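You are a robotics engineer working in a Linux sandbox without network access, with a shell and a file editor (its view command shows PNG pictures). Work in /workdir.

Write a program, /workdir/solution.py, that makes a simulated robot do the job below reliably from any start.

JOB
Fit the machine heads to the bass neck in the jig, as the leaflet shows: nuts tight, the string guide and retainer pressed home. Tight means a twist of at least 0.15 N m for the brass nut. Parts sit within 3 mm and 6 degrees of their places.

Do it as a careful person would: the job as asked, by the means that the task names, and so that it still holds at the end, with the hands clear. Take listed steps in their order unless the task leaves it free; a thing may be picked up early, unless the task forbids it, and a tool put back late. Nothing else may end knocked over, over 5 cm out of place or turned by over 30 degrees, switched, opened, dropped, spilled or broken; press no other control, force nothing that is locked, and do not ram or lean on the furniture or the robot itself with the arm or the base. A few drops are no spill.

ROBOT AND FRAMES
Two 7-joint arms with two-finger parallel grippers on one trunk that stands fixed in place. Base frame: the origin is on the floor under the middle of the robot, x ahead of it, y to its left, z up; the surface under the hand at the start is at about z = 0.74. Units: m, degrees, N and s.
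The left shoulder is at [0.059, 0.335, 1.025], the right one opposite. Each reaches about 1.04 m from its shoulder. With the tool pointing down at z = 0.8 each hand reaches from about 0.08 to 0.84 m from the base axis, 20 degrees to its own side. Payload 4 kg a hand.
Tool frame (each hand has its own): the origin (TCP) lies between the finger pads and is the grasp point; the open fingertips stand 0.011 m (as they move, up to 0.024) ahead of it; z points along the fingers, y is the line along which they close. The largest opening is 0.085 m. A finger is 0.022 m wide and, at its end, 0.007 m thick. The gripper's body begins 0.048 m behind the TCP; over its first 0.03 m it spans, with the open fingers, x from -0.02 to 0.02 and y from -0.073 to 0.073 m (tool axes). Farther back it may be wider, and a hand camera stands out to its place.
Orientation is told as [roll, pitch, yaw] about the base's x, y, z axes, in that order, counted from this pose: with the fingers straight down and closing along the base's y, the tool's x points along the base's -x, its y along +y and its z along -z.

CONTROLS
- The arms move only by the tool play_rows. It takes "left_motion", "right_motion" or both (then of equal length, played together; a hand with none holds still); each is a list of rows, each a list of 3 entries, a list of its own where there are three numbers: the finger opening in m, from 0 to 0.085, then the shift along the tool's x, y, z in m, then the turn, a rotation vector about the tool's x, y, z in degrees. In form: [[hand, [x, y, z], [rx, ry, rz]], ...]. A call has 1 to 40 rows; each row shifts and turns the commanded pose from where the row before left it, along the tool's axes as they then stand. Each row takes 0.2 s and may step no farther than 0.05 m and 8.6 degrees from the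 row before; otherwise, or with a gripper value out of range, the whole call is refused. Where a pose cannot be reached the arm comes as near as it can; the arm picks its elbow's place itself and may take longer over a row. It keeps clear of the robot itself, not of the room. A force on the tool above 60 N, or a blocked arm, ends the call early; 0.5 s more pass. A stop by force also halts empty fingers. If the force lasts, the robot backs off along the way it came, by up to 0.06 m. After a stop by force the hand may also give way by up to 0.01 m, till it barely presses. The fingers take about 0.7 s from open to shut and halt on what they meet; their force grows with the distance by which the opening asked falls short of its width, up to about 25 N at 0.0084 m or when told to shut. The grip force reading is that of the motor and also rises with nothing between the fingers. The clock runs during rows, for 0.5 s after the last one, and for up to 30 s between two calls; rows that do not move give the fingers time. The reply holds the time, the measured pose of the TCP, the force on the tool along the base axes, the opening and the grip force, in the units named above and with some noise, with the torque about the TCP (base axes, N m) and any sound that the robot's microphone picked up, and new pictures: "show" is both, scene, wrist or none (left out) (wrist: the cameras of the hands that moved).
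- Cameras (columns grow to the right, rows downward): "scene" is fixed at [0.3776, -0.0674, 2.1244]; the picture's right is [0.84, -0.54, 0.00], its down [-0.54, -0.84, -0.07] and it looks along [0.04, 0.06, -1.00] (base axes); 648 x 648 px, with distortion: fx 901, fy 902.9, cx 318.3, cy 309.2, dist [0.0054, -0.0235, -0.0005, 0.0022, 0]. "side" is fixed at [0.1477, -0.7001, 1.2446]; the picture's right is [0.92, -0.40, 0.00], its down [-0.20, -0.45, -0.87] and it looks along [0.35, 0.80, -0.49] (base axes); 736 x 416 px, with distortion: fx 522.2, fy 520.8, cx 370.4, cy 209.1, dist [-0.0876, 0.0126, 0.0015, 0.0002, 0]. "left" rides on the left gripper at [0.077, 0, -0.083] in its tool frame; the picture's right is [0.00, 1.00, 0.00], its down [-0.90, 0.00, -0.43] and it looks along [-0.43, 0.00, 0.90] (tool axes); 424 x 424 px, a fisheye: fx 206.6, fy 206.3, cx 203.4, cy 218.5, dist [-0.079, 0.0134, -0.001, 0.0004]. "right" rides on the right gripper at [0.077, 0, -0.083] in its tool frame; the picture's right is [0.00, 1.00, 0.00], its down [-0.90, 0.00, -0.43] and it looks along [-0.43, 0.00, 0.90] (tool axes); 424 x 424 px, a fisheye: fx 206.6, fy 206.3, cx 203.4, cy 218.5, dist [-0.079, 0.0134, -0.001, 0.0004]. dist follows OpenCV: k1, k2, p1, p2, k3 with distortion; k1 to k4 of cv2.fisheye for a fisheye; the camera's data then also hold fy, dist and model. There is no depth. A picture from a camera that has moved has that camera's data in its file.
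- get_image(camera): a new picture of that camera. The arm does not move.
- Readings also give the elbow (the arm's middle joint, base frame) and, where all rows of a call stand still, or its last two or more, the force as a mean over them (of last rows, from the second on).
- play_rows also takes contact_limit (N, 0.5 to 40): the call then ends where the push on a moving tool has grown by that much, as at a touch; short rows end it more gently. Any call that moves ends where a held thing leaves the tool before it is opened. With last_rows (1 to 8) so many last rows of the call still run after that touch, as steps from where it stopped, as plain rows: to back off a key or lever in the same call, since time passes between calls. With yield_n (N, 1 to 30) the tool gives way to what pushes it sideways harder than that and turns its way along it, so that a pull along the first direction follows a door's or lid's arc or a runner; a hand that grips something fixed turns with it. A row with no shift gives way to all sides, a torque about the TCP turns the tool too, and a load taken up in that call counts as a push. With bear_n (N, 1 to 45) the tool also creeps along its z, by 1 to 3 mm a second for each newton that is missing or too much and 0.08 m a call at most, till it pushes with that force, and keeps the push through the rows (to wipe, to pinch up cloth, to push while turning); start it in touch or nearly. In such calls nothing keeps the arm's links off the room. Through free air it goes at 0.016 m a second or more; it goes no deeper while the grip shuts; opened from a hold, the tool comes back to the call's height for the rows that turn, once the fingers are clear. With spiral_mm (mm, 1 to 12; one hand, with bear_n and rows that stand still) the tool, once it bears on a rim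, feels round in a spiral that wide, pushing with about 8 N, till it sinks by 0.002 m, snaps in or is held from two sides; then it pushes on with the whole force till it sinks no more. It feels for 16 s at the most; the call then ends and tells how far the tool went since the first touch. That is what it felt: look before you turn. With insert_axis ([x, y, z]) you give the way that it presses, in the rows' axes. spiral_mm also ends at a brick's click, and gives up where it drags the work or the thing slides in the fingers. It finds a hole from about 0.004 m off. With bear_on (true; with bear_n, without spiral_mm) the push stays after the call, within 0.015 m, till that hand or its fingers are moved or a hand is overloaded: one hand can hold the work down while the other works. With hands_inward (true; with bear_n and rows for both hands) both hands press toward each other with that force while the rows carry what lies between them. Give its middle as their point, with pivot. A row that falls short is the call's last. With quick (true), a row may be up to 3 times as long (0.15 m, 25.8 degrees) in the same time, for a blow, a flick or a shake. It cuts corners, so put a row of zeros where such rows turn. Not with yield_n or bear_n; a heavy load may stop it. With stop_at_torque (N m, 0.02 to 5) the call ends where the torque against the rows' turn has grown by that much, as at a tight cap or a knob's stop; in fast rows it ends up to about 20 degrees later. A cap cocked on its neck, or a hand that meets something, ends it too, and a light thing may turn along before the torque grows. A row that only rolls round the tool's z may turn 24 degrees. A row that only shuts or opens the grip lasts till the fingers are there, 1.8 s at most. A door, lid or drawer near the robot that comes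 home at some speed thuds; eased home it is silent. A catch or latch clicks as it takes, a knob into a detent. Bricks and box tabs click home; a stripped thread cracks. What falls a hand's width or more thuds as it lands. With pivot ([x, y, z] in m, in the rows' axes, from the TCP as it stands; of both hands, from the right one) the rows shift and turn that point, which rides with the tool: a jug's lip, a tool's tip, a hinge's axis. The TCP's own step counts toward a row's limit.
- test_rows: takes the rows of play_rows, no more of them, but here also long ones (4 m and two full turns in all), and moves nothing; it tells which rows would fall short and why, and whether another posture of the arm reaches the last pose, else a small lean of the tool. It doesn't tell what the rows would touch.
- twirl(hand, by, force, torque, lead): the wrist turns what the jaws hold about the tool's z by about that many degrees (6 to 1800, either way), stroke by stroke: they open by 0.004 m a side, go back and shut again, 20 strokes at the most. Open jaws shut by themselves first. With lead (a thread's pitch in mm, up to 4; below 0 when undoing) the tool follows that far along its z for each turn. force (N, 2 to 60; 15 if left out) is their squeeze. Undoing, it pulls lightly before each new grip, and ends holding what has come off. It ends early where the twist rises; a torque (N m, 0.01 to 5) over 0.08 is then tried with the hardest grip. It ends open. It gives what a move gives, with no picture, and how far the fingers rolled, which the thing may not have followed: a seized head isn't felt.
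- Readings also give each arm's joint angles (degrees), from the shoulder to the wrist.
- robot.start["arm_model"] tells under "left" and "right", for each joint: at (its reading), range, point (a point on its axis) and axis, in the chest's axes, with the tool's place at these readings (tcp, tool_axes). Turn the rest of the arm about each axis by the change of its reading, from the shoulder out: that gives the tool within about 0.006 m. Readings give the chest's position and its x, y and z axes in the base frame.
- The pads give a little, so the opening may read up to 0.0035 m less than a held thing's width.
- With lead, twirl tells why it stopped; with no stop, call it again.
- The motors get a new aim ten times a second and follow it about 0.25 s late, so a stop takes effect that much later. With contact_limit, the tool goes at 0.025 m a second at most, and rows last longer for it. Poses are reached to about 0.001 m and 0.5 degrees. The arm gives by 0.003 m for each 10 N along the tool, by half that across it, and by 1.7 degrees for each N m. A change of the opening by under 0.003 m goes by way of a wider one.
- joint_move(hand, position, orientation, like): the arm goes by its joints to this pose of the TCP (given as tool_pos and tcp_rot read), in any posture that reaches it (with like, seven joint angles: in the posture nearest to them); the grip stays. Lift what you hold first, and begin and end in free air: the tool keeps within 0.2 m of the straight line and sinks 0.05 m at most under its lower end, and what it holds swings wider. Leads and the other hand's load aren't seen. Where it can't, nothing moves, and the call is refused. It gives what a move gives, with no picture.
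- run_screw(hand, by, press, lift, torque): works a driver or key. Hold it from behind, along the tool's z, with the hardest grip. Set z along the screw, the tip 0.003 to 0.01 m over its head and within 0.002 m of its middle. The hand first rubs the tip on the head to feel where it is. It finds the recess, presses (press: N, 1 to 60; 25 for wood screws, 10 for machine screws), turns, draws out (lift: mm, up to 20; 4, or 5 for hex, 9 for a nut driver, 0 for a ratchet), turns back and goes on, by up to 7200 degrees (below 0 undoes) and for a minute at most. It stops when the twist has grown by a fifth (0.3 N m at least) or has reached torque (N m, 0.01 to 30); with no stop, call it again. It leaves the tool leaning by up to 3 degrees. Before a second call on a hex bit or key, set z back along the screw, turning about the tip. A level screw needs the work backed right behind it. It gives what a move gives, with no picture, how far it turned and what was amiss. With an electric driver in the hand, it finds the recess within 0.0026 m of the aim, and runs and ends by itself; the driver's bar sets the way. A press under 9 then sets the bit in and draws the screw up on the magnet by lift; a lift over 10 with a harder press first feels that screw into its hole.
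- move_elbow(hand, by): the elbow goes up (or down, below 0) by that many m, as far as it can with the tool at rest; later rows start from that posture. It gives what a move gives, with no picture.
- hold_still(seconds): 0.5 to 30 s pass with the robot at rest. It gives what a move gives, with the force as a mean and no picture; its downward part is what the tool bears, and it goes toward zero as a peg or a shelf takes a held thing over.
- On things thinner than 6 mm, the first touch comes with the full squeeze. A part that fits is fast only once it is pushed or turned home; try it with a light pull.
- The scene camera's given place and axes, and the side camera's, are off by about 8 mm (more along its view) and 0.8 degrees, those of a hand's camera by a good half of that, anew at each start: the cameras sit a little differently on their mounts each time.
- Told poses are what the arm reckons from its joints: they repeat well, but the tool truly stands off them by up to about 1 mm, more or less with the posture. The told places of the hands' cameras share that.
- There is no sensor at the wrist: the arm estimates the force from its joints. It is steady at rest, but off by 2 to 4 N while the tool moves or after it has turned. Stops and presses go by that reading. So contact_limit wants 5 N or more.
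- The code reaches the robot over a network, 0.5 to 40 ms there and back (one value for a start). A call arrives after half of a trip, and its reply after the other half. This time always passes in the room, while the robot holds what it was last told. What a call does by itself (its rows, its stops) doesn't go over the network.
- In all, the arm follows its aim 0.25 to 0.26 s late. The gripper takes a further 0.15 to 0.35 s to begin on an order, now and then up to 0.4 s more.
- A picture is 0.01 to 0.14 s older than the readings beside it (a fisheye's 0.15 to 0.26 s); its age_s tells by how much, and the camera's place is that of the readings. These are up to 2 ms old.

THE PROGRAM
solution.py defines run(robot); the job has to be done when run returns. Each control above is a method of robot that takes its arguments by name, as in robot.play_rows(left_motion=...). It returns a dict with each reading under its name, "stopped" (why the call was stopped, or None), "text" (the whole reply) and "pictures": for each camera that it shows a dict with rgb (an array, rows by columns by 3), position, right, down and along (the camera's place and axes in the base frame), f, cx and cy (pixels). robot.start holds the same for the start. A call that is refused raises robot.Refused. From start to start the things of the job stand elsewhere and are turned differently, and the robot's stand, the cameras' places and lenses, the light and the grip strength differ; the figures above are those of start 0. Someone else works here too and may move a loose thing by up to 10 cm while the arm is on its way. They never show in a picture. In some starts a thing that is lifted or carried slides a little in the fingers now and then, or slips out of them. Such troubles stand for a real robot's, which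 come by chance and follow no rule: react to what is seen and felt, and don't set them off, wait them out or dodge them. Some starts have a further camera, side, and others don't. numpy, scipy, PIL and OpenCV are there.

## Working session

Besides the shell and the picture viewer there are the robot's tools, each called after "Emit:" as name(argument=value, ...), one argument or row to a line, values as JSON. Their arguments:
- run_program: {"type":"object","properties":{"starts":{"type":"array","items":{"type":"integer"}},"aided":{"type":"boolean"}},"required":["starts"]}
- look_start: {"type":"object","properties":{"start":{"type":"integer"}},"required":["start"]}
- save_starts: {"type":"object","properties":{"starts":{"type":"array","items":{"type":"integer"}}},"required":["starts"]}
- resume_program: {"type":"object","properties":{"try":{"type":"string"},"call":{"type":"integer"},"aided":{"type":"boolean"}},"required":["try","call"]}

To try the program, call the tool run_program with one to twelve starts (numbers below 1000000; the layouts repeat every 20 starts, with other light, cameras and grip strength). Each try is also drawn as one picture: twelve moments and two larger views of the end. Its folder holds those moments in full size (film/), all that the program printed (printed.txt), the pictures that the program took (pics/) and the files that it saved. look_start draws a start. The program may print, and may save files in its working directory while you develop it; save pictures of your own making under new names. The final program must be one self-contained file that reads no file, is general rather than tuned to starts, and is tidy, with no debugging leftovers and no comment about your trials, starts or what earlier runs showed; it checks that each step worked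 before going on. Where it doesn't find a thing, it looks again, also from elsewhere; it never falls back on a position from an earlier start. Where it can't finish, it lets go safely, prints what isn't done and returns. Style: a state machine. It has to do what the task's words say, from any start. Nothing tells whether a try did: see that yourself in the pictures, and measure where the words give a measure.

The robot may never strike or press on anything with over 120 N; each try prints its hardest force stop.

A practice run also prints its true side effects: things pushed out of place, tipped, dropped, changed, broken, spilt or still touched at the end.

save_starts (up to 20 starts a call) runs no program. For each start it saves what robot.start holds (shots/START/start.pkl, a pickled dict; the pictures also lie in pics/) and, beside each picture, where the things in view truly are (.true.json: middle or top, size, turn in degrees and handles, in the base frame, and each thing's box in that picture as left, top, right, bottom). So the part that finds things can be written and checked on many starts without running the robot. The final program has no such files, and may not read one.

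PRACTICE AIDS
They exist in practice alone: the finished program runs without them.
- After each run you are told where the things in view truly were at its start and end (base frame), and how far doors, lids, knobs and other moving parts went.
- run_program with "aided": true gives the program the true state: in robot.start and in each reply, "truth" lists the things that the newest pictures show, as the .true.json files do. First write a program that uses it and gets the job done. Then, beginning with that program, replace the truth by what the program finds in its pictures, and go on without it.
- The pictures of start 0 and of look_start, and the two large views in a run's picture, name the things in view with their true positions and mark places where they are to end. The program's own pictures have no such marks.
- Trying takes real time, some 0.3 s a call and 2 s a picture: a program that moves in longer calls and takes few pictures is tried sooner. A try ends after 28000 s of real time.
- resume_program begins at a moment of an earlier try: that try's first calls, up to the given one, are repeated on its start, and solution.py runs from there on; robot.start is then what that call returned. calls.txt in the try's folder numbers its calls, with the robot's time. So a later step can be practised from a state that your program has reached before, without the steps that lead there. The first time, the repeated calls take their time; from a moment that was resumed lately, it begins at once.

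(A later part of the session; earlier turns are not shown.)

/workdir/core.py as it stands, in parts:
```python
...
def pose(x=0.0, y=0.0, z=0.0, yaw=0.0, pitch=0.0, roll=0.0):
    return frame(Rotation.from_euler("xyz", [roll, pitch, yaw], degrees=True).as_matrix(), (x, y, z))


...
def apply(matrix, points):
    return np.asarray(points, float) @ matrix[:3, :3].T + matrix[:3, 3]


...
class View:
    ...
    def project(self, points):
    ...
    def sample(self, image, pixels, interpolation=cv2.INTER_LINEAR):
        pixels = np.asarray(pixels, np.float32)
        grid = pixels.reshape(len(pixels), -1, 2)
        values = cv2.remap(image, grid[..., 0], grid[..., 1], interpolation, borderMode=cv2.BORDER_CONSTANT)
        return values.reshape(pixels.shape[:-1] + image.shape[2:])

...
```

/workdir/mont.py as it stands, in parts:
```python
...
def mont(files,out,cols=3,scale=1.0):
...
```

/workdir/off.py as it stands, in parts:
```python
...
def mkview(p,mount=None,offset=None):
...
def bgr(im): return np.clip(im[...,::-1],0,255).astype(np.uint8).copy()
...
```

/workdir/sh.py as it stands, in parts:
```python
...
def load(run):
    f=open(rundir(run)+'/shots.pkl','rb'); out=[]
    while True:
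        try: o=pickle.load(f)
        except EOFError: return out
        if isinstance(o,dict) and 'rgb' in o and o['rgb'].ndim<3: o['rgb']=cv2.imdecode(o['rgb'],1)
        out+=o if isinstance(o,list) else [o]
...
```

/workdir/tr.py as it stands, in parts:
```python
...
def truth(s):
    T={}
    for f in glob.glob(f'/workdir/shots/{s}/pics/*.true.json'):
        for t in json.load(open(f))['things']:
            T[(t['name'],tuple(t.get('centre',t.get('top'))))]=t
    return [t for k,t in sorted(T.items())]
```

```bash
cd /workdir; cat src/50_arm.py; cat dev.py off.py sh.py tr.py mont.py
```

```text
# ---------------------------------------------------------------- the arms

TOOL_AXES = np.diag([-1.0, 1.0, -1.0])
ROWS_PER_CALL = 40
ROW_TURN = 8.2
TRAVEL_HEIGHT = 135.0


class Rig:
    """The robot with its newest readings."""

    def __init__(self, robot):
        self.robot = robot
        self.readings = dict(robot.start)

    def call(self, control, **arguments):
        reply = getattr(self.robot, control)(**arguments)
        self.readings.update(reply)
        return reply

    def fixed_view(self, camera):
        picture = self.call("get_image", camera=camera)["pictures"][camera]
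        return View(picture, told_camera_pose(picture))


class Arm:
    """One arm with its gripper and camera. `aim` follows the pose that the robot was last told."""

    def __init__(self, rig, name):
        self.rig = rig
        self.name = name
        self.side = 1 if name == "left" else -1
        self.offset = np.zeros(3)
        self.aim = self.hand
        self.asked_opening = min(WIDE_OPEN, self.opening)
        start = rig.robot.start
        self.mount = inverse(self.hand) @ told_camera_pose(start["pictures"][name])
        model = start["arm_model"][name]
        chest = frame(np.transpose(start["chest axes"]), np.multiply(start["chest position"], 1000) - BENCH_ORIGIN)
        joints = apply(chest, np.multiply([*model["point"], model["tcp"]], 1000))[[1, 3, 5, 7]]
        self.shoulder = joints[0]
        self.upper_arm, self.forearm, self.wrist_length = np.linalg.norm(np.diff(joints, axis=0), axis=1)

    def reading(self, name):
        return np.asarray(self.rig.readings[f"{self.name}_{name}"], float)

    @property
    def hand(self):
        roll, pitch, yaw = self.reading("tcp_rot")
        return pose(*(self.reading("tool_pos") * 1000 - BENCH_ORIGIN + self.offset), yaw, pitch, roll)

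    @property
    def opening(self):
        return float(self.reading("grip_width")) * 1000

    # What the arm can reach

    def posture(self, hand):
        """For a hand pose, with the elbow up and a little out: the reach left over, the bend of the
        wrist, and how far the last joint is wound from its stop."""
        line = apply(hand, (0, 0, self.wrist_length)) - self.shoulder
        span, way = np.linalg.norm(line), unit(line)
        spare = self.upper_arm + self.forearm - span
        along = min((span ** 2 + self.upper_arm ** 2 - self.forearm ** 2) / (2 * span), self.upper_arm)
        outward = self.side * unit(np.cross((0, 0, 1), way))
        bulge = unit(self.side * np.cross(way, outward) + 0.45 * outward)
        forearm = hand[:3, :3].T @ unit(line - along * way - np.sqrt(self.upper_arm ** 2 - along ** 2) * bulge)
        winding = self.side * -np.degrees(np.arctan2(forearm[1], forearm[0]))
        return spare, np.degrees(np.arccos(-forearm[2])), (winding + 15) % 360 - 15

    def strain(self, hand):
        """How awkward a hand pose is: 0 when easy, infinite when out of reach."""
        spare, bend, winding = self.posture(hand)
        least_winding = np.interp(spare, (20, 100), (15, -10))
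        if spare < 6 or spare > 470 or bend > 108 or not least_winding < winding < 335:
            return np.inf
        return max(0, 35 - spare) / 10 + max(0, 30 - winding, winding - 300) / 15

    # Motion

    def _path(self, start, end, stride):
        """Hand poses from start to end, the last joint going the way round that it can."""
        yaw = wrap(yaw_of(end) - yaw_of(start))
        wound = self.side * (self.posture(end)[2] - self._winding(start))
        if abs(yaw) > 10 or apart(start, end) > 40:
            yaw += 360 * round((wound - yaw) / 360)
        leans = [turn_vector(pose(yaw=-yaw_of(p))[:3, :3] @ p[:3, :3]) for p in (start, end)]
        shift = end[:3, 3] - start[:3, 3]
        angle = np.hypot(yaw, np.linalg.norm(leans[1] - leans[0]))
        count = max(1, int(np.ceil(max(np.linalg.norm(shift) / stride, angle / ROW_TURN))))
        pace = np.ones(count) if count < 3 else np.r_[0.35, 0.65, np.ones(count - 2), 0.65, 0.35]
        return [frame(pose(yaw=yaw_of(start) + share * yaw)[:3, :3] @ turn(leans[0] + share * (leans[1] - leans[0])),
                      start[:3, 3] + share * shift) for share in np.cumsum(pace) / pace.sum()]

    def _winding(self, hand):
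        """The winding at a pose; near the present one it is read from the joint."""
        reckoned = self.posture(hand)[2]
        if apart(hand, self.hand) > 20 or abs(wrap(yaw_of(hand) - yaw_of(self.hand))) > 20:
            return reckoned
        return 180 - self.reading("joint angles")[6]

    def _rows(self, goals, stride):
        rows, here = [], self.aim
        for goal in goals:
            for there in self._path(here, goal, stride):
                step = inverse(here) @ there
                rows.append([self.asked_opening / 1000, (TOOL_AXES @ step[:3, 3] / 1000).tolist(),
                             (TOOL_AXES @ turn_vector(step[:3, :3])).tolist()])
                here = there
        return rows

    def _still_rows(self, count):
        return [[self.asked_opening / 1000, [0.0] * 3, [0.0] * 3] for _ in range(count)]

    def _play(self, rows, **options):
        """Play rows; gives the reason if they were stopped."""
        for first in range(0, len(rows), ROWS_PER_CALL):
            motion = {f"{self.name}_motion": rows[first:first + ROWS_PER_CALL]}
            stopped = self.rig.call("play_rows", **motion, **options)["stopped"]
            if stopped:
                return stopped
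        return None

    def move(self, *goals, stride=35.0, opening=None):
        """Go through the goals in free air."""
        if opening is not None:
            self.asked_opening = float(opening)
        stopped = self._play(self._rows(goals, stride) + self._still_rows(1))
        miss = change_between(goals[-1], self.hand)
        if stopped or np.linalg.norm(miss[:3]) > 5 or np.linalg.norm(miss[3:]) > 2:
            self.aim = self.hand
            raise Setback(f"the {self.name} hand fell short of its goal ({stopped or 'out of reach'})")
        self.aim = nudged(goals[-1], 0.3 * miss)

    def rise(self, height, stride=20.0):
        """Come straight up out of a contact, after which the told pose is only roughly known."""
        stopped = self._play(self._rows([raised(self.aim, height)], stride) + self._still_rows(1))
        self.aim = self.hand
        if stopped:
            raise Setback(f"the {self.name} hand could not rise ({stopped})")

    def travel(self, goal, opening=None, height=TRAVEL_HEIGHT):
        """Go up, over everything on the bench, and down to the goal."""
        over = [at_height(p, height) for p in (self.aim, goal) if p[2, 3] < height - 1]
        self.move(*over, goal, opening=opening)

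    def home_in(self, goal, tolerance=0.3):
        """Go to the goal and work off what the friction in the joints leaves."""
        self.move(goal, stride=12)
        for _ in range(6):
            if apart(goal, self.hand) < tolerance:
                break
            self.aim = nudged(self.aim, 0.3 * change_between(self.aim, self.hand))
            self.move(goal)

    def feel_to(self, goal, limit=6.0, stride=1.5):
        """Go to the goal unless something is touched on the way; gives whether it was."""
        start = self.aim
        if not self._play(self._rows([goal], stride), contact_limit=limit):
            self.aim = goal
            return False
        way = change_between(start, goal)
        self.aim = nudged(start, way * (change_between(start, self.hand)[:3] @ way[:3]) / (way[:3] @ way[:3] + 1e-9))
        return True

    def press(self, force, rows=6, **options):
        """Push along the fingers with a force."""
        self._play(self._still_rows(rows), bear_n=force, **options)
        self.aim = self.hand

    def grip(self, opening):
        self.asked_opening = float(np.clip(opening, 0, WIDE_OPEN))
        self._play(self._still_rows(2))

    def twirl(self, **arguments):
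        reply = self.rig.call("twirl", hand=self.name, **arguments)
        self.aim, self.asked_opening = self.hand, min(WIDE_OPEN, self.opening)
        return reply

    def look(self):
        picture = self.rig.call("get_image", camera=self.name)["pictures"][self.name]
        return View(picture, self.hand @ self.mount, self.hand, self.opening)


"""Development harness: records every call and picture of a run."""
import cv2, pickle, time, os, sys, traceback, numpy as np
np.set_printoptions(precision=2,suppress=True,linewidth=220)
class Rec:
    def __init__(s,robot):
        s.r=robot; s.start=robot.start; s.Refused=robot.Refused; s.last=dict(robot.start); s.f=open('shots.pkl','wb'); s.l=open('log.txt','w',buffering=1); s.n=0; s.np=0
        s.truth=robot.start.get('truth'); s.t0=time.time(); s.arms={}
        s.id=int(os.getcwd().split('start')[-1].split('_')[0])
    def log(s,*a): print(*a,file=s.l)
    def where(s):
        return '/'.join([f.name for f in traceback.extract_stack() if f.filename.endswith('solution.py') and f.name not in('run','call','_play','<lambda>','<module>','<listcomp>')][-4:])
    def __getattr__(s,name):
        fn=getattr(s.r,name)
        def call(**k):
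            try: r=fn(**k)
            except s.Refused as e: s.log('REFUSED',name,e); raise
            s.n+=1; s.last.update(r)
            if r.get('truth'): s.truth=r['truth']
            w=s.where()
            for c,p in r.get('pictures',{}).items():
                p=dict(p); p['cam']=c; p['tag']=w; p['truth']=r.get('truth'); p['call']=s.n
                p['read']={a:b for a,b in s.last.items() if a.startswith(('left_','right_','clock'))}
                if c in s.arms: p['mount']=s.arms[c].mount.copy(); p['offset']=s.arms[c].offset.copy()
                p['rgb']=cv2.imencode('.png',p['rgb'],[cv2.IMWRITE_PNG_COMPRESSION,1])[1]; pickle.dump(p,s.f); s.f.flush(); s.log(f'  #{s.n} PIC {s.np} {c} {w}'); s.np+=1
            if name!='get_image':
                hs=[k['hand']] if 'hand' in k else [h for h in('left','right') if h+'_motion' in k] or ['left','right']
                ex=[l for l in r['text'].split('\n') if not l.startswith(('left_','right_','chest','clock')) and 'joints allow' not in l]
                ex=[l.replace("the force on the tool changed by as much as was asked; the commanded pose now lies on the row's line, as far along as the tool got",'TOUCH') for l in ex]
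                o={a:(len(b) if a.endswith('_motion') else b) for a,b in k.items() if a!='hand'}
                for h in hs:
                    g=lambda n:np.array(s.last[f'{h}_{n}'])
                    s.log(f"  #{s.n} {s.last['clock']:.0f}s {h[0]} {w} {name if name!='play_rows' else ''}{list(o.items()) if len(o)>1 else list(o.values())} p{(g('tool_pos')*1000-[0,0,740]).round(1).tolist()} r{g('tcp_rot').tolist()} F{g('contact_force').tolist()} M{g('moment').tolist()} w{g('grip_width')*1000:.1f}/{g('gripper_force')} q{g('joint angles').round().astype(int).tolist()}",*ex)
            return r
        return call
    def things(s,name): return [t for t in s.truth if name in t['name']]
    def tell(s,name):
        s.log('TRUTH',name,[((np.array(t['centre'])*1000-[0,0,740]).round().astype(int).tolist(),t['yaw'],t['tilt']) for t in s.things(name)])
import os; os.environ['OPENBLAS_NUM_THREADS']='1'
from core import *
import pickle
from sh import load, rundir
from mont import mont
np.set_printoptions(precision=2,suppress=True,linewidth=220)
def mkview(p,mount=None,offset=None):
    c=p['cam']
    if c in('scene','side'): v=View(p,told_camera_pose(p))
    else:
        if 'read' in p:
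            r=p['read']; ro,pi,ya=r[c+'_tcp_rot']; H=pose(*(np.array(r[c+'_tool_pos'])*1000-BENCH_ORIGIN),ya,pi,ro); w=r[c+'_grip_width']*1000
        else:
            q,R=p[c+'_pose']; H=frame(R@TOOL_AXES,q*1000-BENCH_ORIGIN); w=p[c+'_w']*1000
        if mount is None: mount=p.get('mount',inverse(H)@told_camera_pose(p))
        H[:3,3]+=p.get('offset',0) if offset is None else offset
        v=View(p,H@mount,H,w)
    v.p=p; return v
def bgr(im): return np.clip(im[...,::-1],0,255).astype(np.uint8).copy()
def label(im,t): cv2.putText(im,str(t),(2,12),0,0.42,(0,255,255),1); return im
import sys,pickle,cv2,glob,os
from mont import mont
def rundir(run):
    run=str(run)
    if '_' in run: a,b=run.split('_'); return f'/workdir/runs/{int(a):03d}_start{b}'
    return sorted(glob.glob(f'/workdir/runs/{int(run):03d}_*'))[0]
def load(run):
    f=open(rundir(run)+'/shots.pkl','rb'); out=[]
    while True:
        try: o=pickle.load(f)
        except EOFError: return out
        if isinstance(o,dict) and 'rgb' in o and o['rgb'].ndim<3: o['rgb']=cv2.imdecode(o['rgb'],1)
        out+=o if isinstance(o,list) else [o]
if __name__=='__main__':
    S=load(sys.argv[1]); cols=int(sys.argv[2]); sc=float(sys.argv[3])
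    idx=eval(sys.argv[4]) if len(sys.argv)>4 else range(len(S))
    ims=[]
    for i in idx:
        if i>=len(S): break
        im=S[i]['rgb'][:,:,::-1]
        if S[i]['model']=='fisheye': im=im[::-1,::-1]
        im=im.copy(); cv2.putText(im,f"{i} {S[i].get('tag','')}",(2,12),0,0.4,(0,255,255),1); ims.append(im)
    mont(ims,sys.argv[5] if len(sys.argv)>5 else '/workdir/v/a.png',cols,sc)
import json,pickle,glob
def truth(s):
    T={}
    for f in glob.glob(f'/workdir/shots/{s}/pics/*.true.json'):
        for t in json.load(open(f))['things']:
            T[(t['name'],tuple(t.get('centre',t.get('top'))))]=t
    return [t for k,t in sorted(T.items())]
import sys,cv2,numpy as np
def mont(files,out,cols=3,scale=1.0):
    ims=[cv2.imread(f) if isinstance(f,str) else f for f in files]
    ims=[cv2.resize(i,None,fx=scale,fy=scale,interpolation=cv2.INTER_CUBIC if scale>1 else cv2.INTER_AREA) for i in ims]
    h=max(i.shape[0] for i in ims);w=max(i.shape[1] for i in ims)
    rows=(len(ims)+cols-1)//cols
    M=np.zeros((rows*h,cols*w,3),np.uint8)
    for k,i in enumerate(ims):
        if i.ndim==2:i=cv2.cvtColor(i,cv2.COLOR_GRAY2BGR)
        M[(k//cols)*h:(k//cols)*h+i.shape[0],(k%cols)*w:(k%cols)*w+i.shape[1]]=i
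    cv2.imwrite(out,M)
if __name__=='__main__':
    mont(sys.argv[4:],sys.argv[1],int(sys.argv[2]),float(sys.argv[3]))
```

```bash
cd /workdir; cat ex/common.py; cat ex/e13.py; cat smoke.py
```

```text
import sys; sys.path.insert(0,'/workdir')
from dev import Rec
def setup(robot):
    R=Rec(robot); rig=Rig(R)
    if 'arm_model' not in robot.start or not robot.start.get('pictures',{}).get('left') or not robot.start.get('pictures',{}).get('right'):
        import pickle
        s0=pickle.load(open('/workdir/shots/%d/start.pkl'%(R.id%20),'rb'))
        R.log('resume keys',list(robot.start))
        pics={c:robot.get_image(camera=c)['pictures'][c] for c in('left','right')}
        R.start={**s0,**robot.start,'pictures':pics}; rig=Rig(R)
    L,Rr=Arm(rig,'left'),Arm(rig,'right'); R.arms={'left':L,'right':Rr}
    return R,rig,L,Rr
def tp(t,z=0): return pose(t['centre'][0]*1000,t['centre'][1]*1000,z,t['yaw'])
JIG=pose(485.0,133.6,0,-90)
def best(arm,*options):
    return min(options,key=lambda o:sum(arm.strain(p) for p in o))
def vp(t,h,yaw,pitch=0,ahead=0): return pose(*t,yaw,pitch)@pose(77-ahead,0,h-83)
def run(robot):
    R,rig,L,Rr=setup(robot)
    import pickle; from tr import truth
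    T=truth(R.id%20); jx,jy=pickle.load(open('/workdir/v/jigs.pkl','rb'))[R.id%20]
    def shot(A,H,tag,**k):
        if not np.isfinite(A.strain(H)): R.log('SKIP',tag,A.posture(H)); return
        try: A.travel(H,**k)
        except Setback as e: R.log('SETBACK',e)
        R.where=lambda:tag; A.look(); del R.where
    def ease(A,x,y): return np.degrees(np.arctan2(y-A.shoulder[1],x-A.shoulder[0]))+A.side*45
    def close(A,t):
        c=np.array(t['centre'])*1000-BENCH_ORIGIN; y=ease(A,*c[:2]); tag=t['name'].split()[-1]+' %d %d'%(c[0],c[1])
        if c[0]>jx+70: y=A.side*(20 if A.side<0 else 10)+min(0,y-A.side*45)*(A.side<0)+max(0,y-A.side*45)*(A.side>0)
        shot(A,pose(c[0],c[1],112,y)@pose(0),tag,opening=40,height=112); shot(A,pose(c[0],c[1],112,y,-12*(c[0]>jx+100))@pose(65 if c[0]<jx+100 else 40),tag,height=112)
    L.move(at_height(L.aim,310),pose(400,450,280,60))
    Rr.move(at_height(Rr.aim,310))
    for y in(-300,-100,90): shot(Rr,pose(480,y,310,-10,-8),'over')
    for A in(Rr,L):
        s=A.side
        for x,y in((310,330),(470,330),(jx+170,330),(jx+170,110),(470,110),(310,110)):
            shot(A,vp((x,s*y,0),250,s*20 if y>200 else 0,-25 if x>500 else -8),'survey')
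        for k,(yaw,h) in enumerate(((0,190),(90,165),(170,200))): shot(A,vp((jx,jy,12),h+15,s*yaw,0,25),'calib',height=0)
        for t in T:
            if any(n in t['name'] for n in('nut','guide','retainer','machine')) and (t['centre'][1]>0.0)==(s>0): close(A,t)
        if s<0:
            close(A,[t for t in T if t['name']=='washer'][1])
            N=tp([t for t in T if 'bass' in t['name']][0])
            shot(A,N@pose(-100,0,135),'neck',opening=72); shot(A,N@pose(10,0,115),'neck',height=0)
            A.travel(pose(400,-450,280,-60))
    A=L
    for t in sorted([t for t in T if 'machine' in t['name']],key=lambda t:t['centre'][0])[:3]:
        h=tp(t)@pose(yaw=-90)@pose(-22)
        try:
            a,=best(A,*[(h@pose(z=28.5,yaw=y),) for y in(0,180)])
            shot(A,raised(a,80),'pre',opening=44,height=112)
            t=min(R.things('machine'),key=lambda t:apart(tp(t),h)); h2=tp(t)@pose(yaw=-90)@pose(-22)
            if apart(h,h2)>3: R.log('MOVED',apart(h,h2)); continue
            A.move(raised(a,14))
            if A.feel_to(a,stride=4): A.rise(80); continue
            A.grip(19)
            for i,H in enumerate((a,raised(a,25),raised(a,90),nudged(a,np.array([50,60,90,0,0,0])),raised(a,20))):
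                if i: A.move(*([raised(a,90)] if i==4 else []),H)
                if i in(0,1,4):
                    R.where=lambda:'held'; A.look(); del R.where
                    t=min(R.things('machine'),key=lambda t:apart(tp(t),A.hand)); R.log('INHAND',i,apply(inverse(A.hand),np.array(t['centre'])*1000-BENCH_ORIGIN).round(1),t['tilt'],A.opening)
            A.feel_to(raised(a,-2),stride=4); A.grip(44); A.rise(80)
        except Setback as e:
            R.log('SETBACK',e); A.grip(50); shot(A,at_height(A.aim,140)@pose(40),'lost'); shot(A,at_height(A.aim,120)@pose(-40),'lost'); R.tell('machine')
"""Bare kinematic mock, for catching slips of the pen before a real run."""
import sys,os,pickle,runpy,numpy as np
from core import *
from tr import truth
class Mock:
    class Refused(Exception): pass
    def __init__(s,k):
        s.start=pickle.load(open(f'/workdir/shots/{k}/start.pkl','rb')); s.start['truth']=truth(k); s.r=dict(s.start); s.r['stopped']=None
    def play_rows(s,**k):
        for h in('left','right'):
            if h+'_motion' not in k: continue
            ro,pi,ya=s.r[h+'_tcp_rot']; H=pose(*np.multiply(s.r[h+'_tool_pos'],1000),ya,pi,ro)
            for w,d,t in k[h+'_motion']:
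                assert np.linalg.norm(d)<=.05 and np.linalg.norm(t)<=(24 if abs(t[0])+abs(t[1])<1e-6 else 8.6) and 0<=w<=.085
                H=H@frame(turn(TOOL_AXES@t),TOOL_AXES@d*1000); s.r['clock']+=.2
            s.r['clock']+=.5; s.r[h+'_tool_pos']=list(H[:3,3]/1000); s.r[h+'_tcp_rot']=list(Rotation.from_matrix(H[:3,:3]).as_euler('xyz',degrees=True)); s.r[h+'_grip_width']=w
            s.r[h+'_joint angles']=[0]*6+[180-Arm(Rig(s),h).posture(raised(H,-740))[2]]
        return {**s.r,'pictures':{}}
    def get_image(s,camera): return {**s.r,'pictures':{camera:s.start['pictures'][camera]}}
if __name__=='__main__':
  for k in map(int,sys.argv[1:]):
    d=f'/tmp/mock_start{k}'; os.makedirs(d,exist_ok=True); os.chdir(d); m=Mock(k)
    runpy.run_path('/workdir/solution.py')['run'](m); print(k,'ok',m.r['clock'],[l[:60] for l in open('log.txt') if l.startswith(('SKIP','SETB'))])
```

```bash
cd /workdir; cat cam0.py ba1.py; python3 -c "
from tr import *
for t in truth(0): print({k:v for k,v in t.items() if k not in('box',)})
"
```

```text
import numpy as np, cv2
from xlib import *
from sh import load
from mont import mont
class V:
    def __init__(s,p,corr=None):
        s.p=p; s.rgb=p['rgb']; s.f=np.array([p['f'],p['fy']]); s.c=np.array([p['cx'],p['cy']]); s.k=np.array(p['dist']); s.fish=p['model']=='fisheye'
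        A=np.stack([p['right'],p['down'],p['along']],1); u,_,vt=np.linalg.svd(A); s.R0=u@vt; s.o0=np.array(p['position']); s.set(corr)
    def set(s,corr):
        if corr is None: corr=np.zeros(6)
        s.o=s.o0+s.R0@corr[:3]; s.R=s.R0@Rot.from_rotvec(corr[3:6]).as_matrix()
        if len(corr)>6: s.o=s.o+corr[6:9]
    def proj(s,P):
        q=(np.asarray(P)-s.o)@s.R
        if s.fish:
            r=np.hypot(q[...,0],q[...,1])+1e-12; t=np.arctan2(r,q[...,2]); t2=t*t; k=s.k
            d=t*(1+t2*(k[0]+t2*(k[1]+t2*(k[2]+t2*k[3]))))
            return q[...,:2]*(d/r)[...,None]*s.f+s.c
        x=q[...,0]/q[...,2];y=q[...,1]/q[...,2];r2=x*x+y*y;k=s.k;a=1+r2*(k[0]+r2*(k[1]+r2*k[4]))
        return np.stack([x*a+2*k[2]*x*y+k[3]*(r2+2*x*x),y*a+k[2]*(r2+2*y*y)+2*k[3]*x*y],-1)*s.f+s.c
    def ray(s,uv):
        m=(np.asarray(uv,float)-s.c)/s.f; d=np.linalg.norm(m,axis=-1)+1e-12; t=d.copy(); k=s.k
        for _ in range(12):
            t2=t*t; t=d/(1+t2*(k[0]+t2*(k[1]+t2*(k[2]+t2*k[3]))))
        return np.concatenate([m*(np.sin(t)/d)[...,None],np.cos(t)[...,None]],-1)@s.R.T
    def hit(s,uv,z):
        r=s.ray(uv); return s.o+r*((z-s.o[2])/r[...,2])[...,None]
    def plane(s,c,u,v,w,h,res,interp=cv2.INTER_CUBIC):
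        a=(np.arange(int(round(w/res)))+.5)*res-w/2; b=(np.arange(int(round(h/res)))+.5)*res-h/2
        P=np.array(c)+a[None,:,None]*np.array(u)+b[:,None,None]*np.array(v)
        uv=s.proj(P).astype(np.float32)
        return cv2.remap(s.rgb,uv[...,0],uv[...,1],interp)[:,:,::-1].copy()
    def top(s,c,w,h,res,yaw=0):
        a=np.radians(yaw)
        return s.plane(c,[np.sin(a),-np.cos(a),0],[-np.cos(a),-np.sin(a),0],w,h,res)
def grid(im,res,step=0.01):
    im=im.copy();h,w=im.shape[:2]
    n=int(max(h,w)*res/step)
    for i in range(-n,n+1):
        for j in range(-n,n+1):
            x=int(round(w/2+i*step/res-.5));y=int(round(h/2+j*step/res-.5))
            cv2.drawMarker(im,(x,y),(255,255,0) if i or j else (0,0,255),cv2.MARKER_CROSS,5,1)
    return im
from scipy.optimize import least_squares
from scipy import ndimage as ndi
MR=Rot.from_euler('xyz',[-25.5,0,90],degrees=True).as_matrix(); MP=np.array([0.077,0,-0.083])
def mount(v,m,d=None):
    p,R=v.p[v.p['cam']+'_pose']
    if d is not None: p=p+d[:3]*1e-3; R=Rot.from_rotvec(np.radians(d[3:6])).as_matrix()@R
    v.o=p+R@(MP+np.array(m[:3])*1e-3); v.R=R@MR@Rot.from_rotvec(np.radians(m[3:6])).as_matrix()
def snap(v,img,P,T,N,reach,sign=1):
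    u=v.proj(P); t=v.proj(P+T*1e-4)-u; t/=np.linalg.norm(t,axis=1)[:,None]; n=np.stack([t[:,1],-t[:,0]],1)
    n*=np.sign(((v.proj(P+N*1e-4)-u)*n).sum(1))[:,None]
    s=np.arange(-reach-1,reach+1.01,0.25)
    q=(u[:,None]+s[None,:,None]*n[:,None]).astype(np.float32)
    pr=ndi.map_coordinates(img,[q[...,1],q[...,0]],order=3,mode='nearest')
    g=ndi.gaussian_filter1d(pr,2.5,axis=1,order=1)*4*np.reshape(sign,(-1,1))
    g=g[:,4:-4]; s=s[4:-4]
    k=np.clip(np.argmax(g*(1-0.3*(s/reach)**2),1),1,len(s)-2); i=np.arange(len(u))
    a,b,c=g[i,k-1],g[i,k],g[i,k+1]; off=s[k]+0.25*np.clip((a-c)/(2*(a-2*b+c)-1e-9),-1,1)
    return u+n*off[:,None],n,b
def circ(c,r,n=32):
    a=np.arange(n)*2*np.pi/n; N=np.stack([np.cos(a),np.sin(a),0*a],1); return np.array(c)+r*N,np.stack([-N[:,1],N[:,0],0*a],1),N
def seg(a,b,N,n=10,m=0.1):
    a=np.array(a,float);b=np.array(b,float);t=np.linspace(m,1-m,n)[:,None]
    return a+(b-a)*t,np.tile((b-a)/np.linalg.norm(b-a),(n,1)),np.tile(np.array(N,float),(n,1))
def rz(a): return Rot.from_euler('z',a,degrees=True).as_matrix()
def free(v,u):
    return (np.hypot(*(u-v.c).T)<200)&((u[:,1]<250)|((abs(u[:,0]-203)<60)&(u[:,1]<335)))
from cam0 import *
S=load(3)
Vs=[V(p) for p in S[:12]]
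names='nx ny na nz ha hb hr sx sr jx jy ja jl jw jz'.split()
g0=np.array([342,110,2,779,33,25,7.5,72,2.2,487,124,0,73,52,752.])
def model(g):
    d=dict(zip(names,g)); out=[]
    Rn=rz(d['na']); c=np.array([d['nx'],d['ny'],d['nz']])
    for a in(-1,1):
        for b in(-1,1):
            out.append((*circ(c+Rn@[b*d['hb'],a*d['ha'],0],d['hr']),1,0))
    out.append((*circ(c+Rn@[0,-d['sx'],0],d['sr'],12),1,0))
    Rj=rz(d['ja']); c=np.array([d['jx'],d['jy'],d['jz']]); w,l=d['jw'],d['jl']
    for a,b,N in(([w,-l],[w,l],[1,0]),([-w,-l],[-w,l],[-1,0]),([-w,l],[w,l],[0,1]),([22,-l],[w,-l],[0,-1]),([-22,-l],[-w+12,-l],[0,-1])):
        out.append((*seg(c+Rj@[*a,0],c+Rj@[*b,0],Rj@[*N,0],20),-1,1))
    P=np.concatenate([o[0] for o in out])*1e-3;T=np.concatenate([o[1] for o in out]);N=np.concatenate([o[2] for o in out])
    return P,T,N,np.concatenate([[o[3]]*len(o[0]) for o in out]),np.concatenate([[o[4]]*len(o[0]) for o in out])
ng=len(g0)
x=np.r_[g0,np.zeros(6+6*len(Vs))]
if __name__=='__main__':
  for it,reach in enumerate((9,7,5,3,2,2,2)):
    P,T,N,sg,sil=model(x[:ng]); obs=[]
    for i,v in enumerate(Vs):
        mount(v,x[ng:ng+6],x[ng+6+6*i:][:6])
        e,n,b=snap(v,v.rgb.astype(float).mean(2),P,T,N,reach,sg)
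        ok=free(v,e)&(b>6)&((sil==0)|(((P-v.o)*N).sum(1)>0))&(np.linalg.norm(P-v.o,axis=1)<0.22); obs.append((e,n,ok))
    def res(x):
        P=model(x[:ng])[0]; r=[]
        for i,v in enumerate(Vs):
            mount(v,x[ng:ng+6],x[ng+6+6*i:][:6]); e,n,ok=obs[i]
            q=((v.proj(P[ok])-e[ok])*n[ok]).sum(1); c=reach*0.2; r.append(np.sign(q)*c*np.sqrt(np.log1p((q/c)**2))/0.4)
        return np.concatenate(r+[(x[ng+6:].reshape(-1,6)/[.3,.3,.3,.05,.05,.05]).ravel(),x[ng:ng+6]/[4,4,4,.5,.5,.5]])
    r=least_squares(res,x); x=r.x
    print(it,len(r.fun),np.std(r.fun)*0.4,dict(zip(names,x[:ng].round(2).tolist())),x[ng:ng+6])
  print(x[ng+6:].reshape(-1,6).round(2)); print(np.sqrt(np.diag(np.linalg.inv(r.jac.T@r.jac)))[:ng+6].round(2))
  np.save('v/ba1.npy',x)
  ims=[]
  for i in (0,1,6,7,9,11):
    v=Vs[i]; im=cv2.resize(v.rgb[:,:,::-1],None,fx=1.5,fy=1.5,interpolation=cv2.INTER_CUBIC)
    for u in v.proj(model(x[:ng])[0])[obs[i][2]]: cv2.circle(im,tuple(((u+.5)*1.5-.5).round().astype(int)),0,(0,255,0))
    ims.append(im[::-1,::-1])
  mont(ims,'v/a.png',3,1)
{'name': 'bass neck', 'centre': [0.348, -0.079, 0.774], 'size': [0.498, 0.084, 0.025], 'yaw': -88.0, 'tilt': 0, 'foot_top_z': [0.762, 0.787]}
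{'name': 'black string retainer', 'centre': [0.426, -0.067, 0.75], 'size': [0.017, 0.017, 0.02], 'yaw': 38.0, 'tilt': 0, 'foot_top_z': [0.74, 0.76]}
{'name': 'brass nut', 'centre': [0.277, 0.015, 0.744], 'size': [0.021, 0.024, 0.008], 'yaw': 16.0, 'tilt': 0, 'foot_top_z': [0.74, 0.748]}
{'name': 'brass nut', 'centre': [0.433, 0.037, 0.744], 'size': [0.021, 0.024, 0.008], 'yaw': -41.0, 'tilt': 0, 'foot_top_z': [0.74, 0.748]}
{'name': 'brass nut', 'centre': [0.434, -0.176, 0.744], 'size': [0.021, 0.024, 0.008], 'yaw': -39.0, 'tilt': 0, 'foot_top_z': [0.74, 0.748]}
{'name': 'brass nut', 'centre': [0.482, -0.306, 0.744], 'size': [0.021, 0.024, 0.008], 'yaw': -165.0, 'tilt': 0, 'foot_top_z': [0.74, 0.748]}
{'name': 'cork neck cradle', 'centre': [0.348, -0.078, 0.751], 'size': [0.33, 0.06, 0.022], 'yaw': -88.0, 'tilt': 0, 'foot_top_z': [0.74, 0.762]}
{'name': 'machine head', 'centre': [0.328, 0.317, 0.77], 'size': [0.029, 0.072, 0.06], 'yaw': -69.0, 'tilt': 0, 'foot_top_z': [0.74, 0.799]}
{'name': 'machine head', 'centre': [0.408, 0.398, 0.77], 'size': [0.029, 0.072, 0.06], 'yaw': -63.0, 'tilt': 0, 'foot_top_z': [0.74, 0.799]}
{'name': 'machine head', 'centre': [0.572, 0.298, 0.77], 'size': [0.029, 0.072, 0.06], 'yaw': 4.0, 'tilt': 0, 'foot_top_z': [0.74, 0.799]}
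{'name': 'machine head', 'centre': [0.595, 0.132, 0.77], 'size': [0.029, 0.072, 0.06], 'yaw': -21.0, 'tilt': 0, 'foot_top_z': [0.74, 0.799]}
{'name': 'washer', 'centre': [0.606, -0.182, 0.758], 'size': [0.025, 0.024, 0.002], 'yaw': -90.0, 'tilt': 0, 'foot_top_z': [0.757, 0.759]}
{'name': 'washer', 'centre': [0.606, -0.128, 0.758], 'size': [0.025, 0.024, 0.002], 'yaw': -90.0, 'tilt': 0, 'foot_top_z': [0.757, 0.759]}
{'name': 'washer', 'centre': [0.606, -0.074, 0.758], 'size': [0.025, 0.024, 0.002], 'yaw': -90.0, 'tilt': 0, 'foot_top_z': [0.757, 0.759]}
{'name': 'washer', 'centre': [0.606, -0.02, 0.758], 'size': [0.025, 0.024, 0.002], 'yaw': -90.0, 'tilt': 0, 'foot_top_z': [0.757, 0.759]}
{'name': 'white string guide', 'centre': [0.584, 0.042, 0.745], 'size': [0.005, 0.044, 0.01], 'yaw': 131.0, 'tilt': 0, 'foot_top_z': [0.74, 0.75]}
```

View /workdir/start0/pics/000_scene.png

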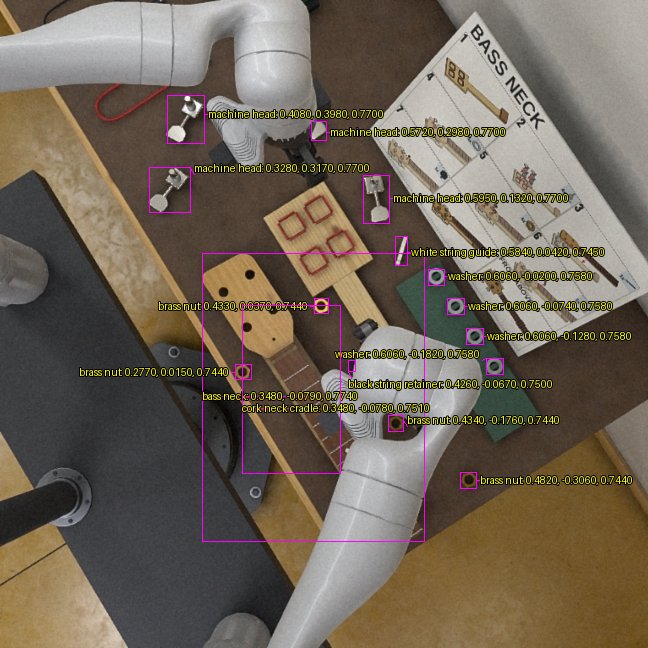

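```bash
cd /workdir; python3 -c "
from sh import *
for s in (104,107,113):
  S=load('14_%d'%s); print(s,[(i,p['cam'][0],p['tag']) for i,p in enumerate(S)])
"; python3 sh.py 14_107 4 0.85 "range(12)"
```

```text
104 [(0, 'r', 'over'), (1, 'r', 'over'), (2, 'r', 'over'), (3, 'r', 'survey'), (4, 'r', 'survey'), (5, 'r', 'survey'), (6, 'r', 'survey'), (7, 'r', 'survey'), (8, 'r', 'survey'), (9, 'r', 'calib'), (10, 'r', 'calib'), (11, 'r', 'calib'), (12, 'r', 'retainer 440 -397'), (13, 'r', 'retainer 440 -397'), (14, 'r', 'nut 227 -95'), (15, 'r', 'nut 227 -95'), (16, 'r', 'nut 464 -153'), (17, 'r', 'nut 464 -153'), (18, 'r', 'nut 520 -80'), (19, 'r', 'nut 520 -80'), (20, 'r', 'washer 552 -241'), (21, 'r', 'washer 552 -241'), (22, 'r', 'neck'), (23, 'r', 'neck'), (24, 'l', 'survey'), (25, 'l', 'survey'), (26, 'l', 'survey'), (27, 'l', 'survey'), (28, 'l', 'survey'), (29, 'l', 'survey'), (30, 'l', 'calib'), (31, 'l', 'calib'), (32, 'l', 'calib'), (33, 'l', 'nut 372 38'), (34, 'l', 'nut 372 38'), (35, 'l', 'head 366 298'), (36, 'l', 'head 366 298'), (37, 'l', 'head 397 210'), (38, 'l', 'head 397 210'), (39, 'l', 'head 502 153'), (40, 'l', 'head 502 153'), (41, 'l', 'head 626 258'), (42, 'l', 'head 626 258'), (43, 'l', 'guide 304 132'), (44, 'l', 'guide 304 132'), (45, 'l', 'pre'), (46, 'l', 'held'), (47, 'l', 'held'), (48, 'l', 'held'), (49, 'l', 'pre'), (50, 'l', 'held'), (51, 'l', 'held'), (52, 'l', 'held'), (53, 'l', 'pre'), (54, 'l', 'held'), (55, 'l', 'held'), (56, 'l', 'held')]
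107 [(0, 'r', 'over'), (1, 'r', 'over'), (2, 'r', 'over'), (3, 'r', 'survey'), (4, 'r', 'survey'), (5, 'r', 'survey'), (6, 'r', 'survey'), (7, 'r', 'survey'), (8, 'r', 'survey'), (9, 'r', 'calib'), (10, 'r', 'calib'), (11, 'r', 'calib'), (12, 'r', 'retainer 396 -335'), (13, 'r', 'retainer 396 -335'), (14, 'r', 'nut 405 -154'), (15, 'r', 'nut 405 -154'), (16, 'r', 'nut 452 -31'), (17, 'r', 'nut 452 -31'), (18, 'r', 'nut 487 -264'), (19, 'r', 'nut 487 -264'), (20, 'r', 'washer 556 -228'), (21, 'r', 'washer 556 -228'), (22, 'r', 'neck'), (23, 'r', 'neck'), (24, 'l', 'survey'), (25, 'l', 'survey'), (26, 'l', 'survey'), (27, 'l', 'survey'), (28, 'l', 'survey'), (29, 'l', 'survey'), (30, 'l', 'calib'), (31, 'l', 'calib'), (32, 'l', 'calib'), (33, 'l', 'nut 496 23'), (34, 'l', 'nut 496 23'), (35, 'l', 'head 351 308'), (36, 'l', 'head 351 308'), (37, 'l', 'head 353 116'), (38, 'l', 'head 353 116'), (39, 'l', 'head 459 193'), (40, 'l', 'head 459 193'), (41, 'l', 'head 554 126'), (42, 'l', 'head 554 126'), (43, 'l', 'guide 682 146'), (44, 'l', 'guide 682 146'), (45, 'l', 'pre'), (46, 'l', 'held'), (47, 'l', 'held'), (48, 'l', 'held'), (49, 'l', 'pre'), (50, 'l', 'held'), (51, 'l', 'held'), (52, 'l', 'held'), (53, 'l', 'pre'), (54, 'l', 'held'), (55, 'l', 'held'), (56, 'l', 'held')]
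113 [(0, 'r', 'over'), (1, 'r', 'over'), (2, 'r', 'over'), (3, 'r', 'survey'), (4, 'r', 'survey'), (5, 'r', 'survey'), (6, 'r', 'survey'), (7, 'r', 'survey'), (8, 'r', 'survey'), (9, 'r', 'calib'), (10, 'r', 'calib'), (11, 'r', 'retainer 484 -160'), (12, 'r', 'retainer 484 -160'), (13, 'r', 'nut 477 -54'), (14, 'r', 'nut 477 -54'), (15, 'r', 'nut 668 -266'), (16, 'r', 'nut 668 -266'), (17, 'r', 'washer 656 -128'), (18, 'r', 'washer 656 -128'), (19, 'r', 'neck'), (20, 'r', 'neck'), (21, 'l', 'survey'), (22, 'l', 'survey'), (23, 'l', 'survey'), (24, 'l', 'survey'), (25, 'l', 'survey'), (26, 'l', 'survey'), (27, 'l', 'calib'), (28, 'l', 'calib'), (29, 'l', 'calib'), (30, 'l', 'nut 513 101'), (31, 'l', 'nut 513 101'), (32, 'l', 'nut 598 45'), (33, 'l', 'nut 598 45'), (34, 'l', 'head 361 222'), (35, 'l', 'head 361 222'), (36, 'l', 'head 551 282'), (37, 'l', 'head 551 282'), (38, 'l', 'head 656 123'), (39, 'l', 'head 656 123'), (40, 'l', 'head 688 311'), (41, 'l', 'head 688 311'), (42, 'l', 'guide 782 317'), (43, 'l', 'pre'), (44, 'l', 'held'), (45, 'l', 'held'), (46, 'l', 'held'), (47, 'l', 'pre'), (48, 'l', 'held'), (49, 'l', 'held'), (50, 'l', 'held'), (51, 'l', 'pre'), (52, 'l', 'held'), (53, 'l', 'held'), (54, 'l', 'held')]
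```

View /workdir/v/a.png

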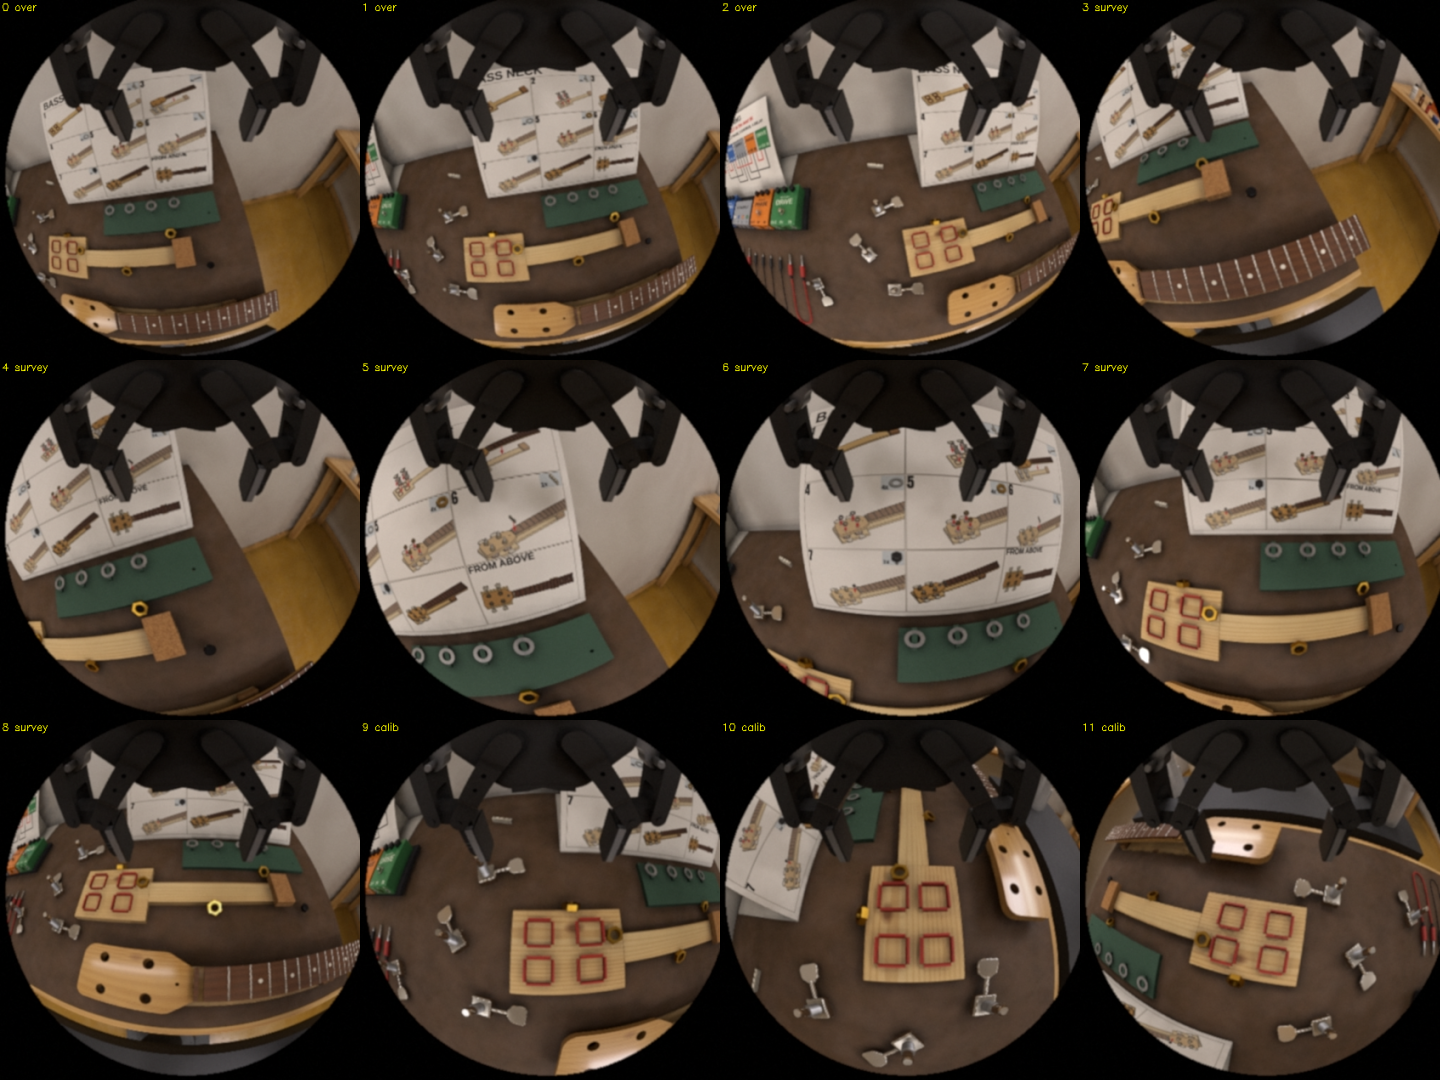

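```bash
cd /workdir; python3 sh.py 14_107 4 0.85 "[12,13,14,16,18,20,22,33,35,43,45,47]"
```

```text
(no output)
```

View /workdir/v/a.png

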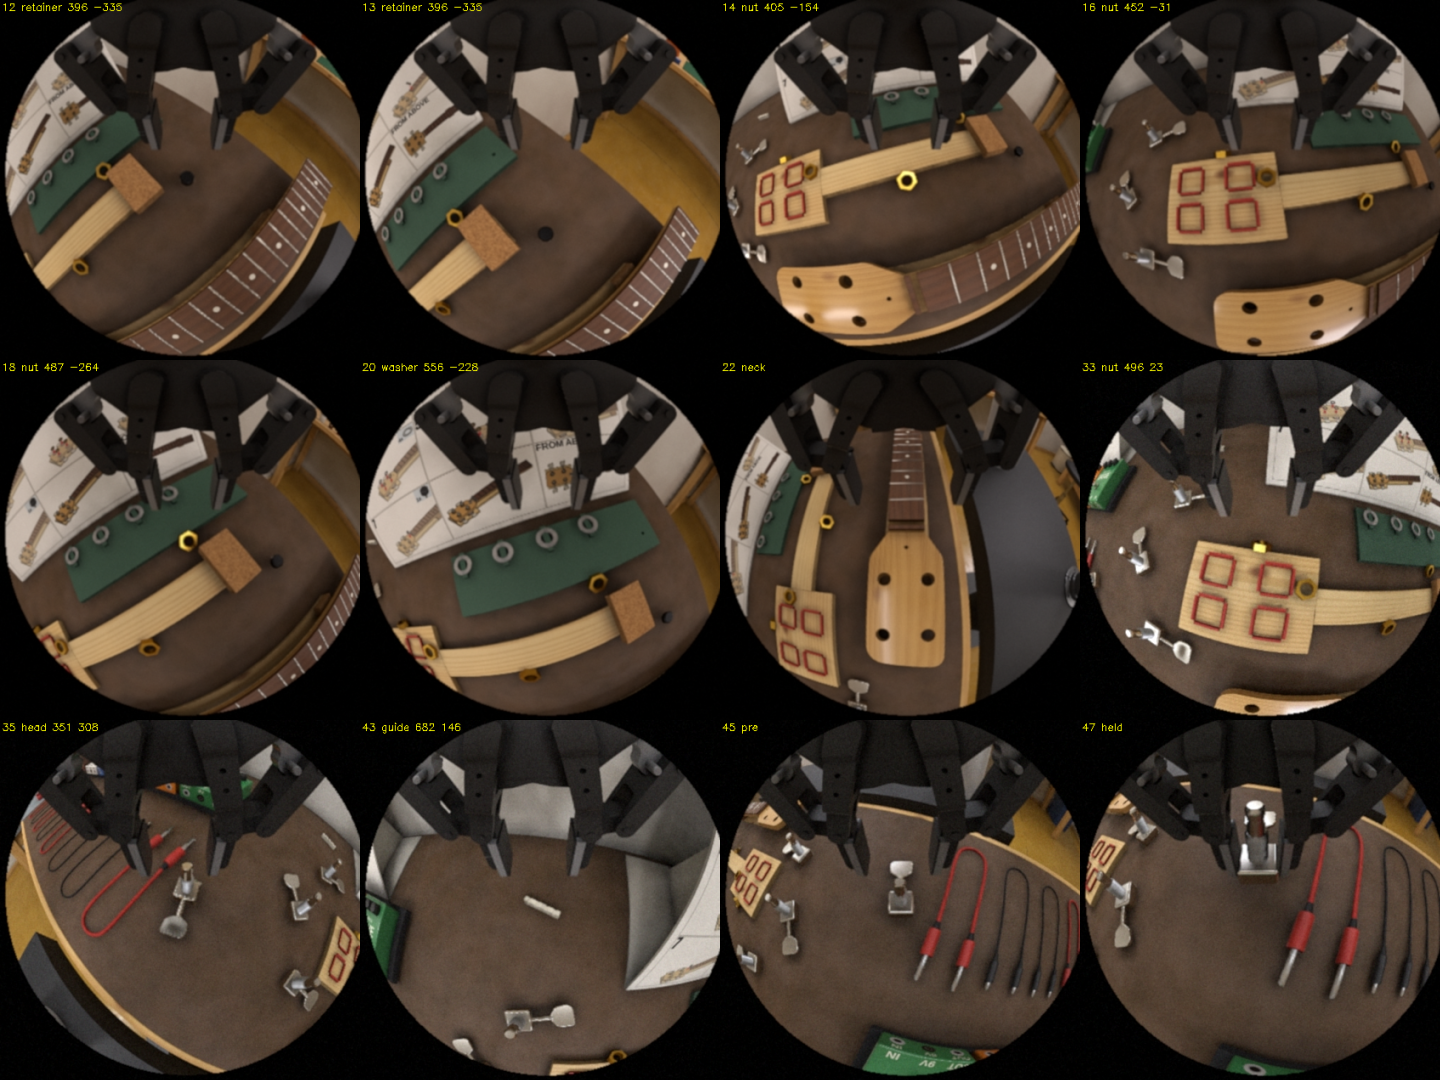

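```bash
cd /workdir; cat > z1.py <<'E'
from off import *
def ortho(v,P,x,y,res,z):
    X,Y=np.meshgrid(np.arange(x[0],x[1],res),np.arange(y[1],y[0],-res))
    im=bgr(v.sample(v.rgb,v.project(apply(P,np.stack([X,Y,0*X+z],-1))),cv2.INTER_CUBIC))
    for a in range(int(np.ceil(x[0]/20))*20,int(x[1]),20):
        c=int((a-x[0])/res); cv2.putText(im,str(a),(c-8,10),0,0.3,(255,255,0))
        for b in range(int(np.ceil(y[0]/20))*20,int(y[1]),20): cv2.circle(im,(c,int((y[1]-b)/res)),1,(255,255,0),-1)
    return im
if __name__=='__main__':
    S=load('14_104'); jx,jy=pickle.load(open('v/jigs.pkl','rb'))[4]
    t=[t for t in S[22]['truth'] if 'bass' in t['name']][0]; N=pose(*(np.array(t['centre'][:2])*1000),0,t['yaw'])@pose(-178)
    ims=[ortho(mkview(S[22]),N,(-90,290),(-60,60),.27,38),ortho(mkview(S[3]),N,(80,460),(-60,60),.27,47),ortho(mkview(S[7]),pose(jx,jy,0,-90),(-100,440),(-80,80),.38,12)]
    mont(ims,'v/a.png',1,1)
E
python3 z1.py
```

```text
(no output)
```

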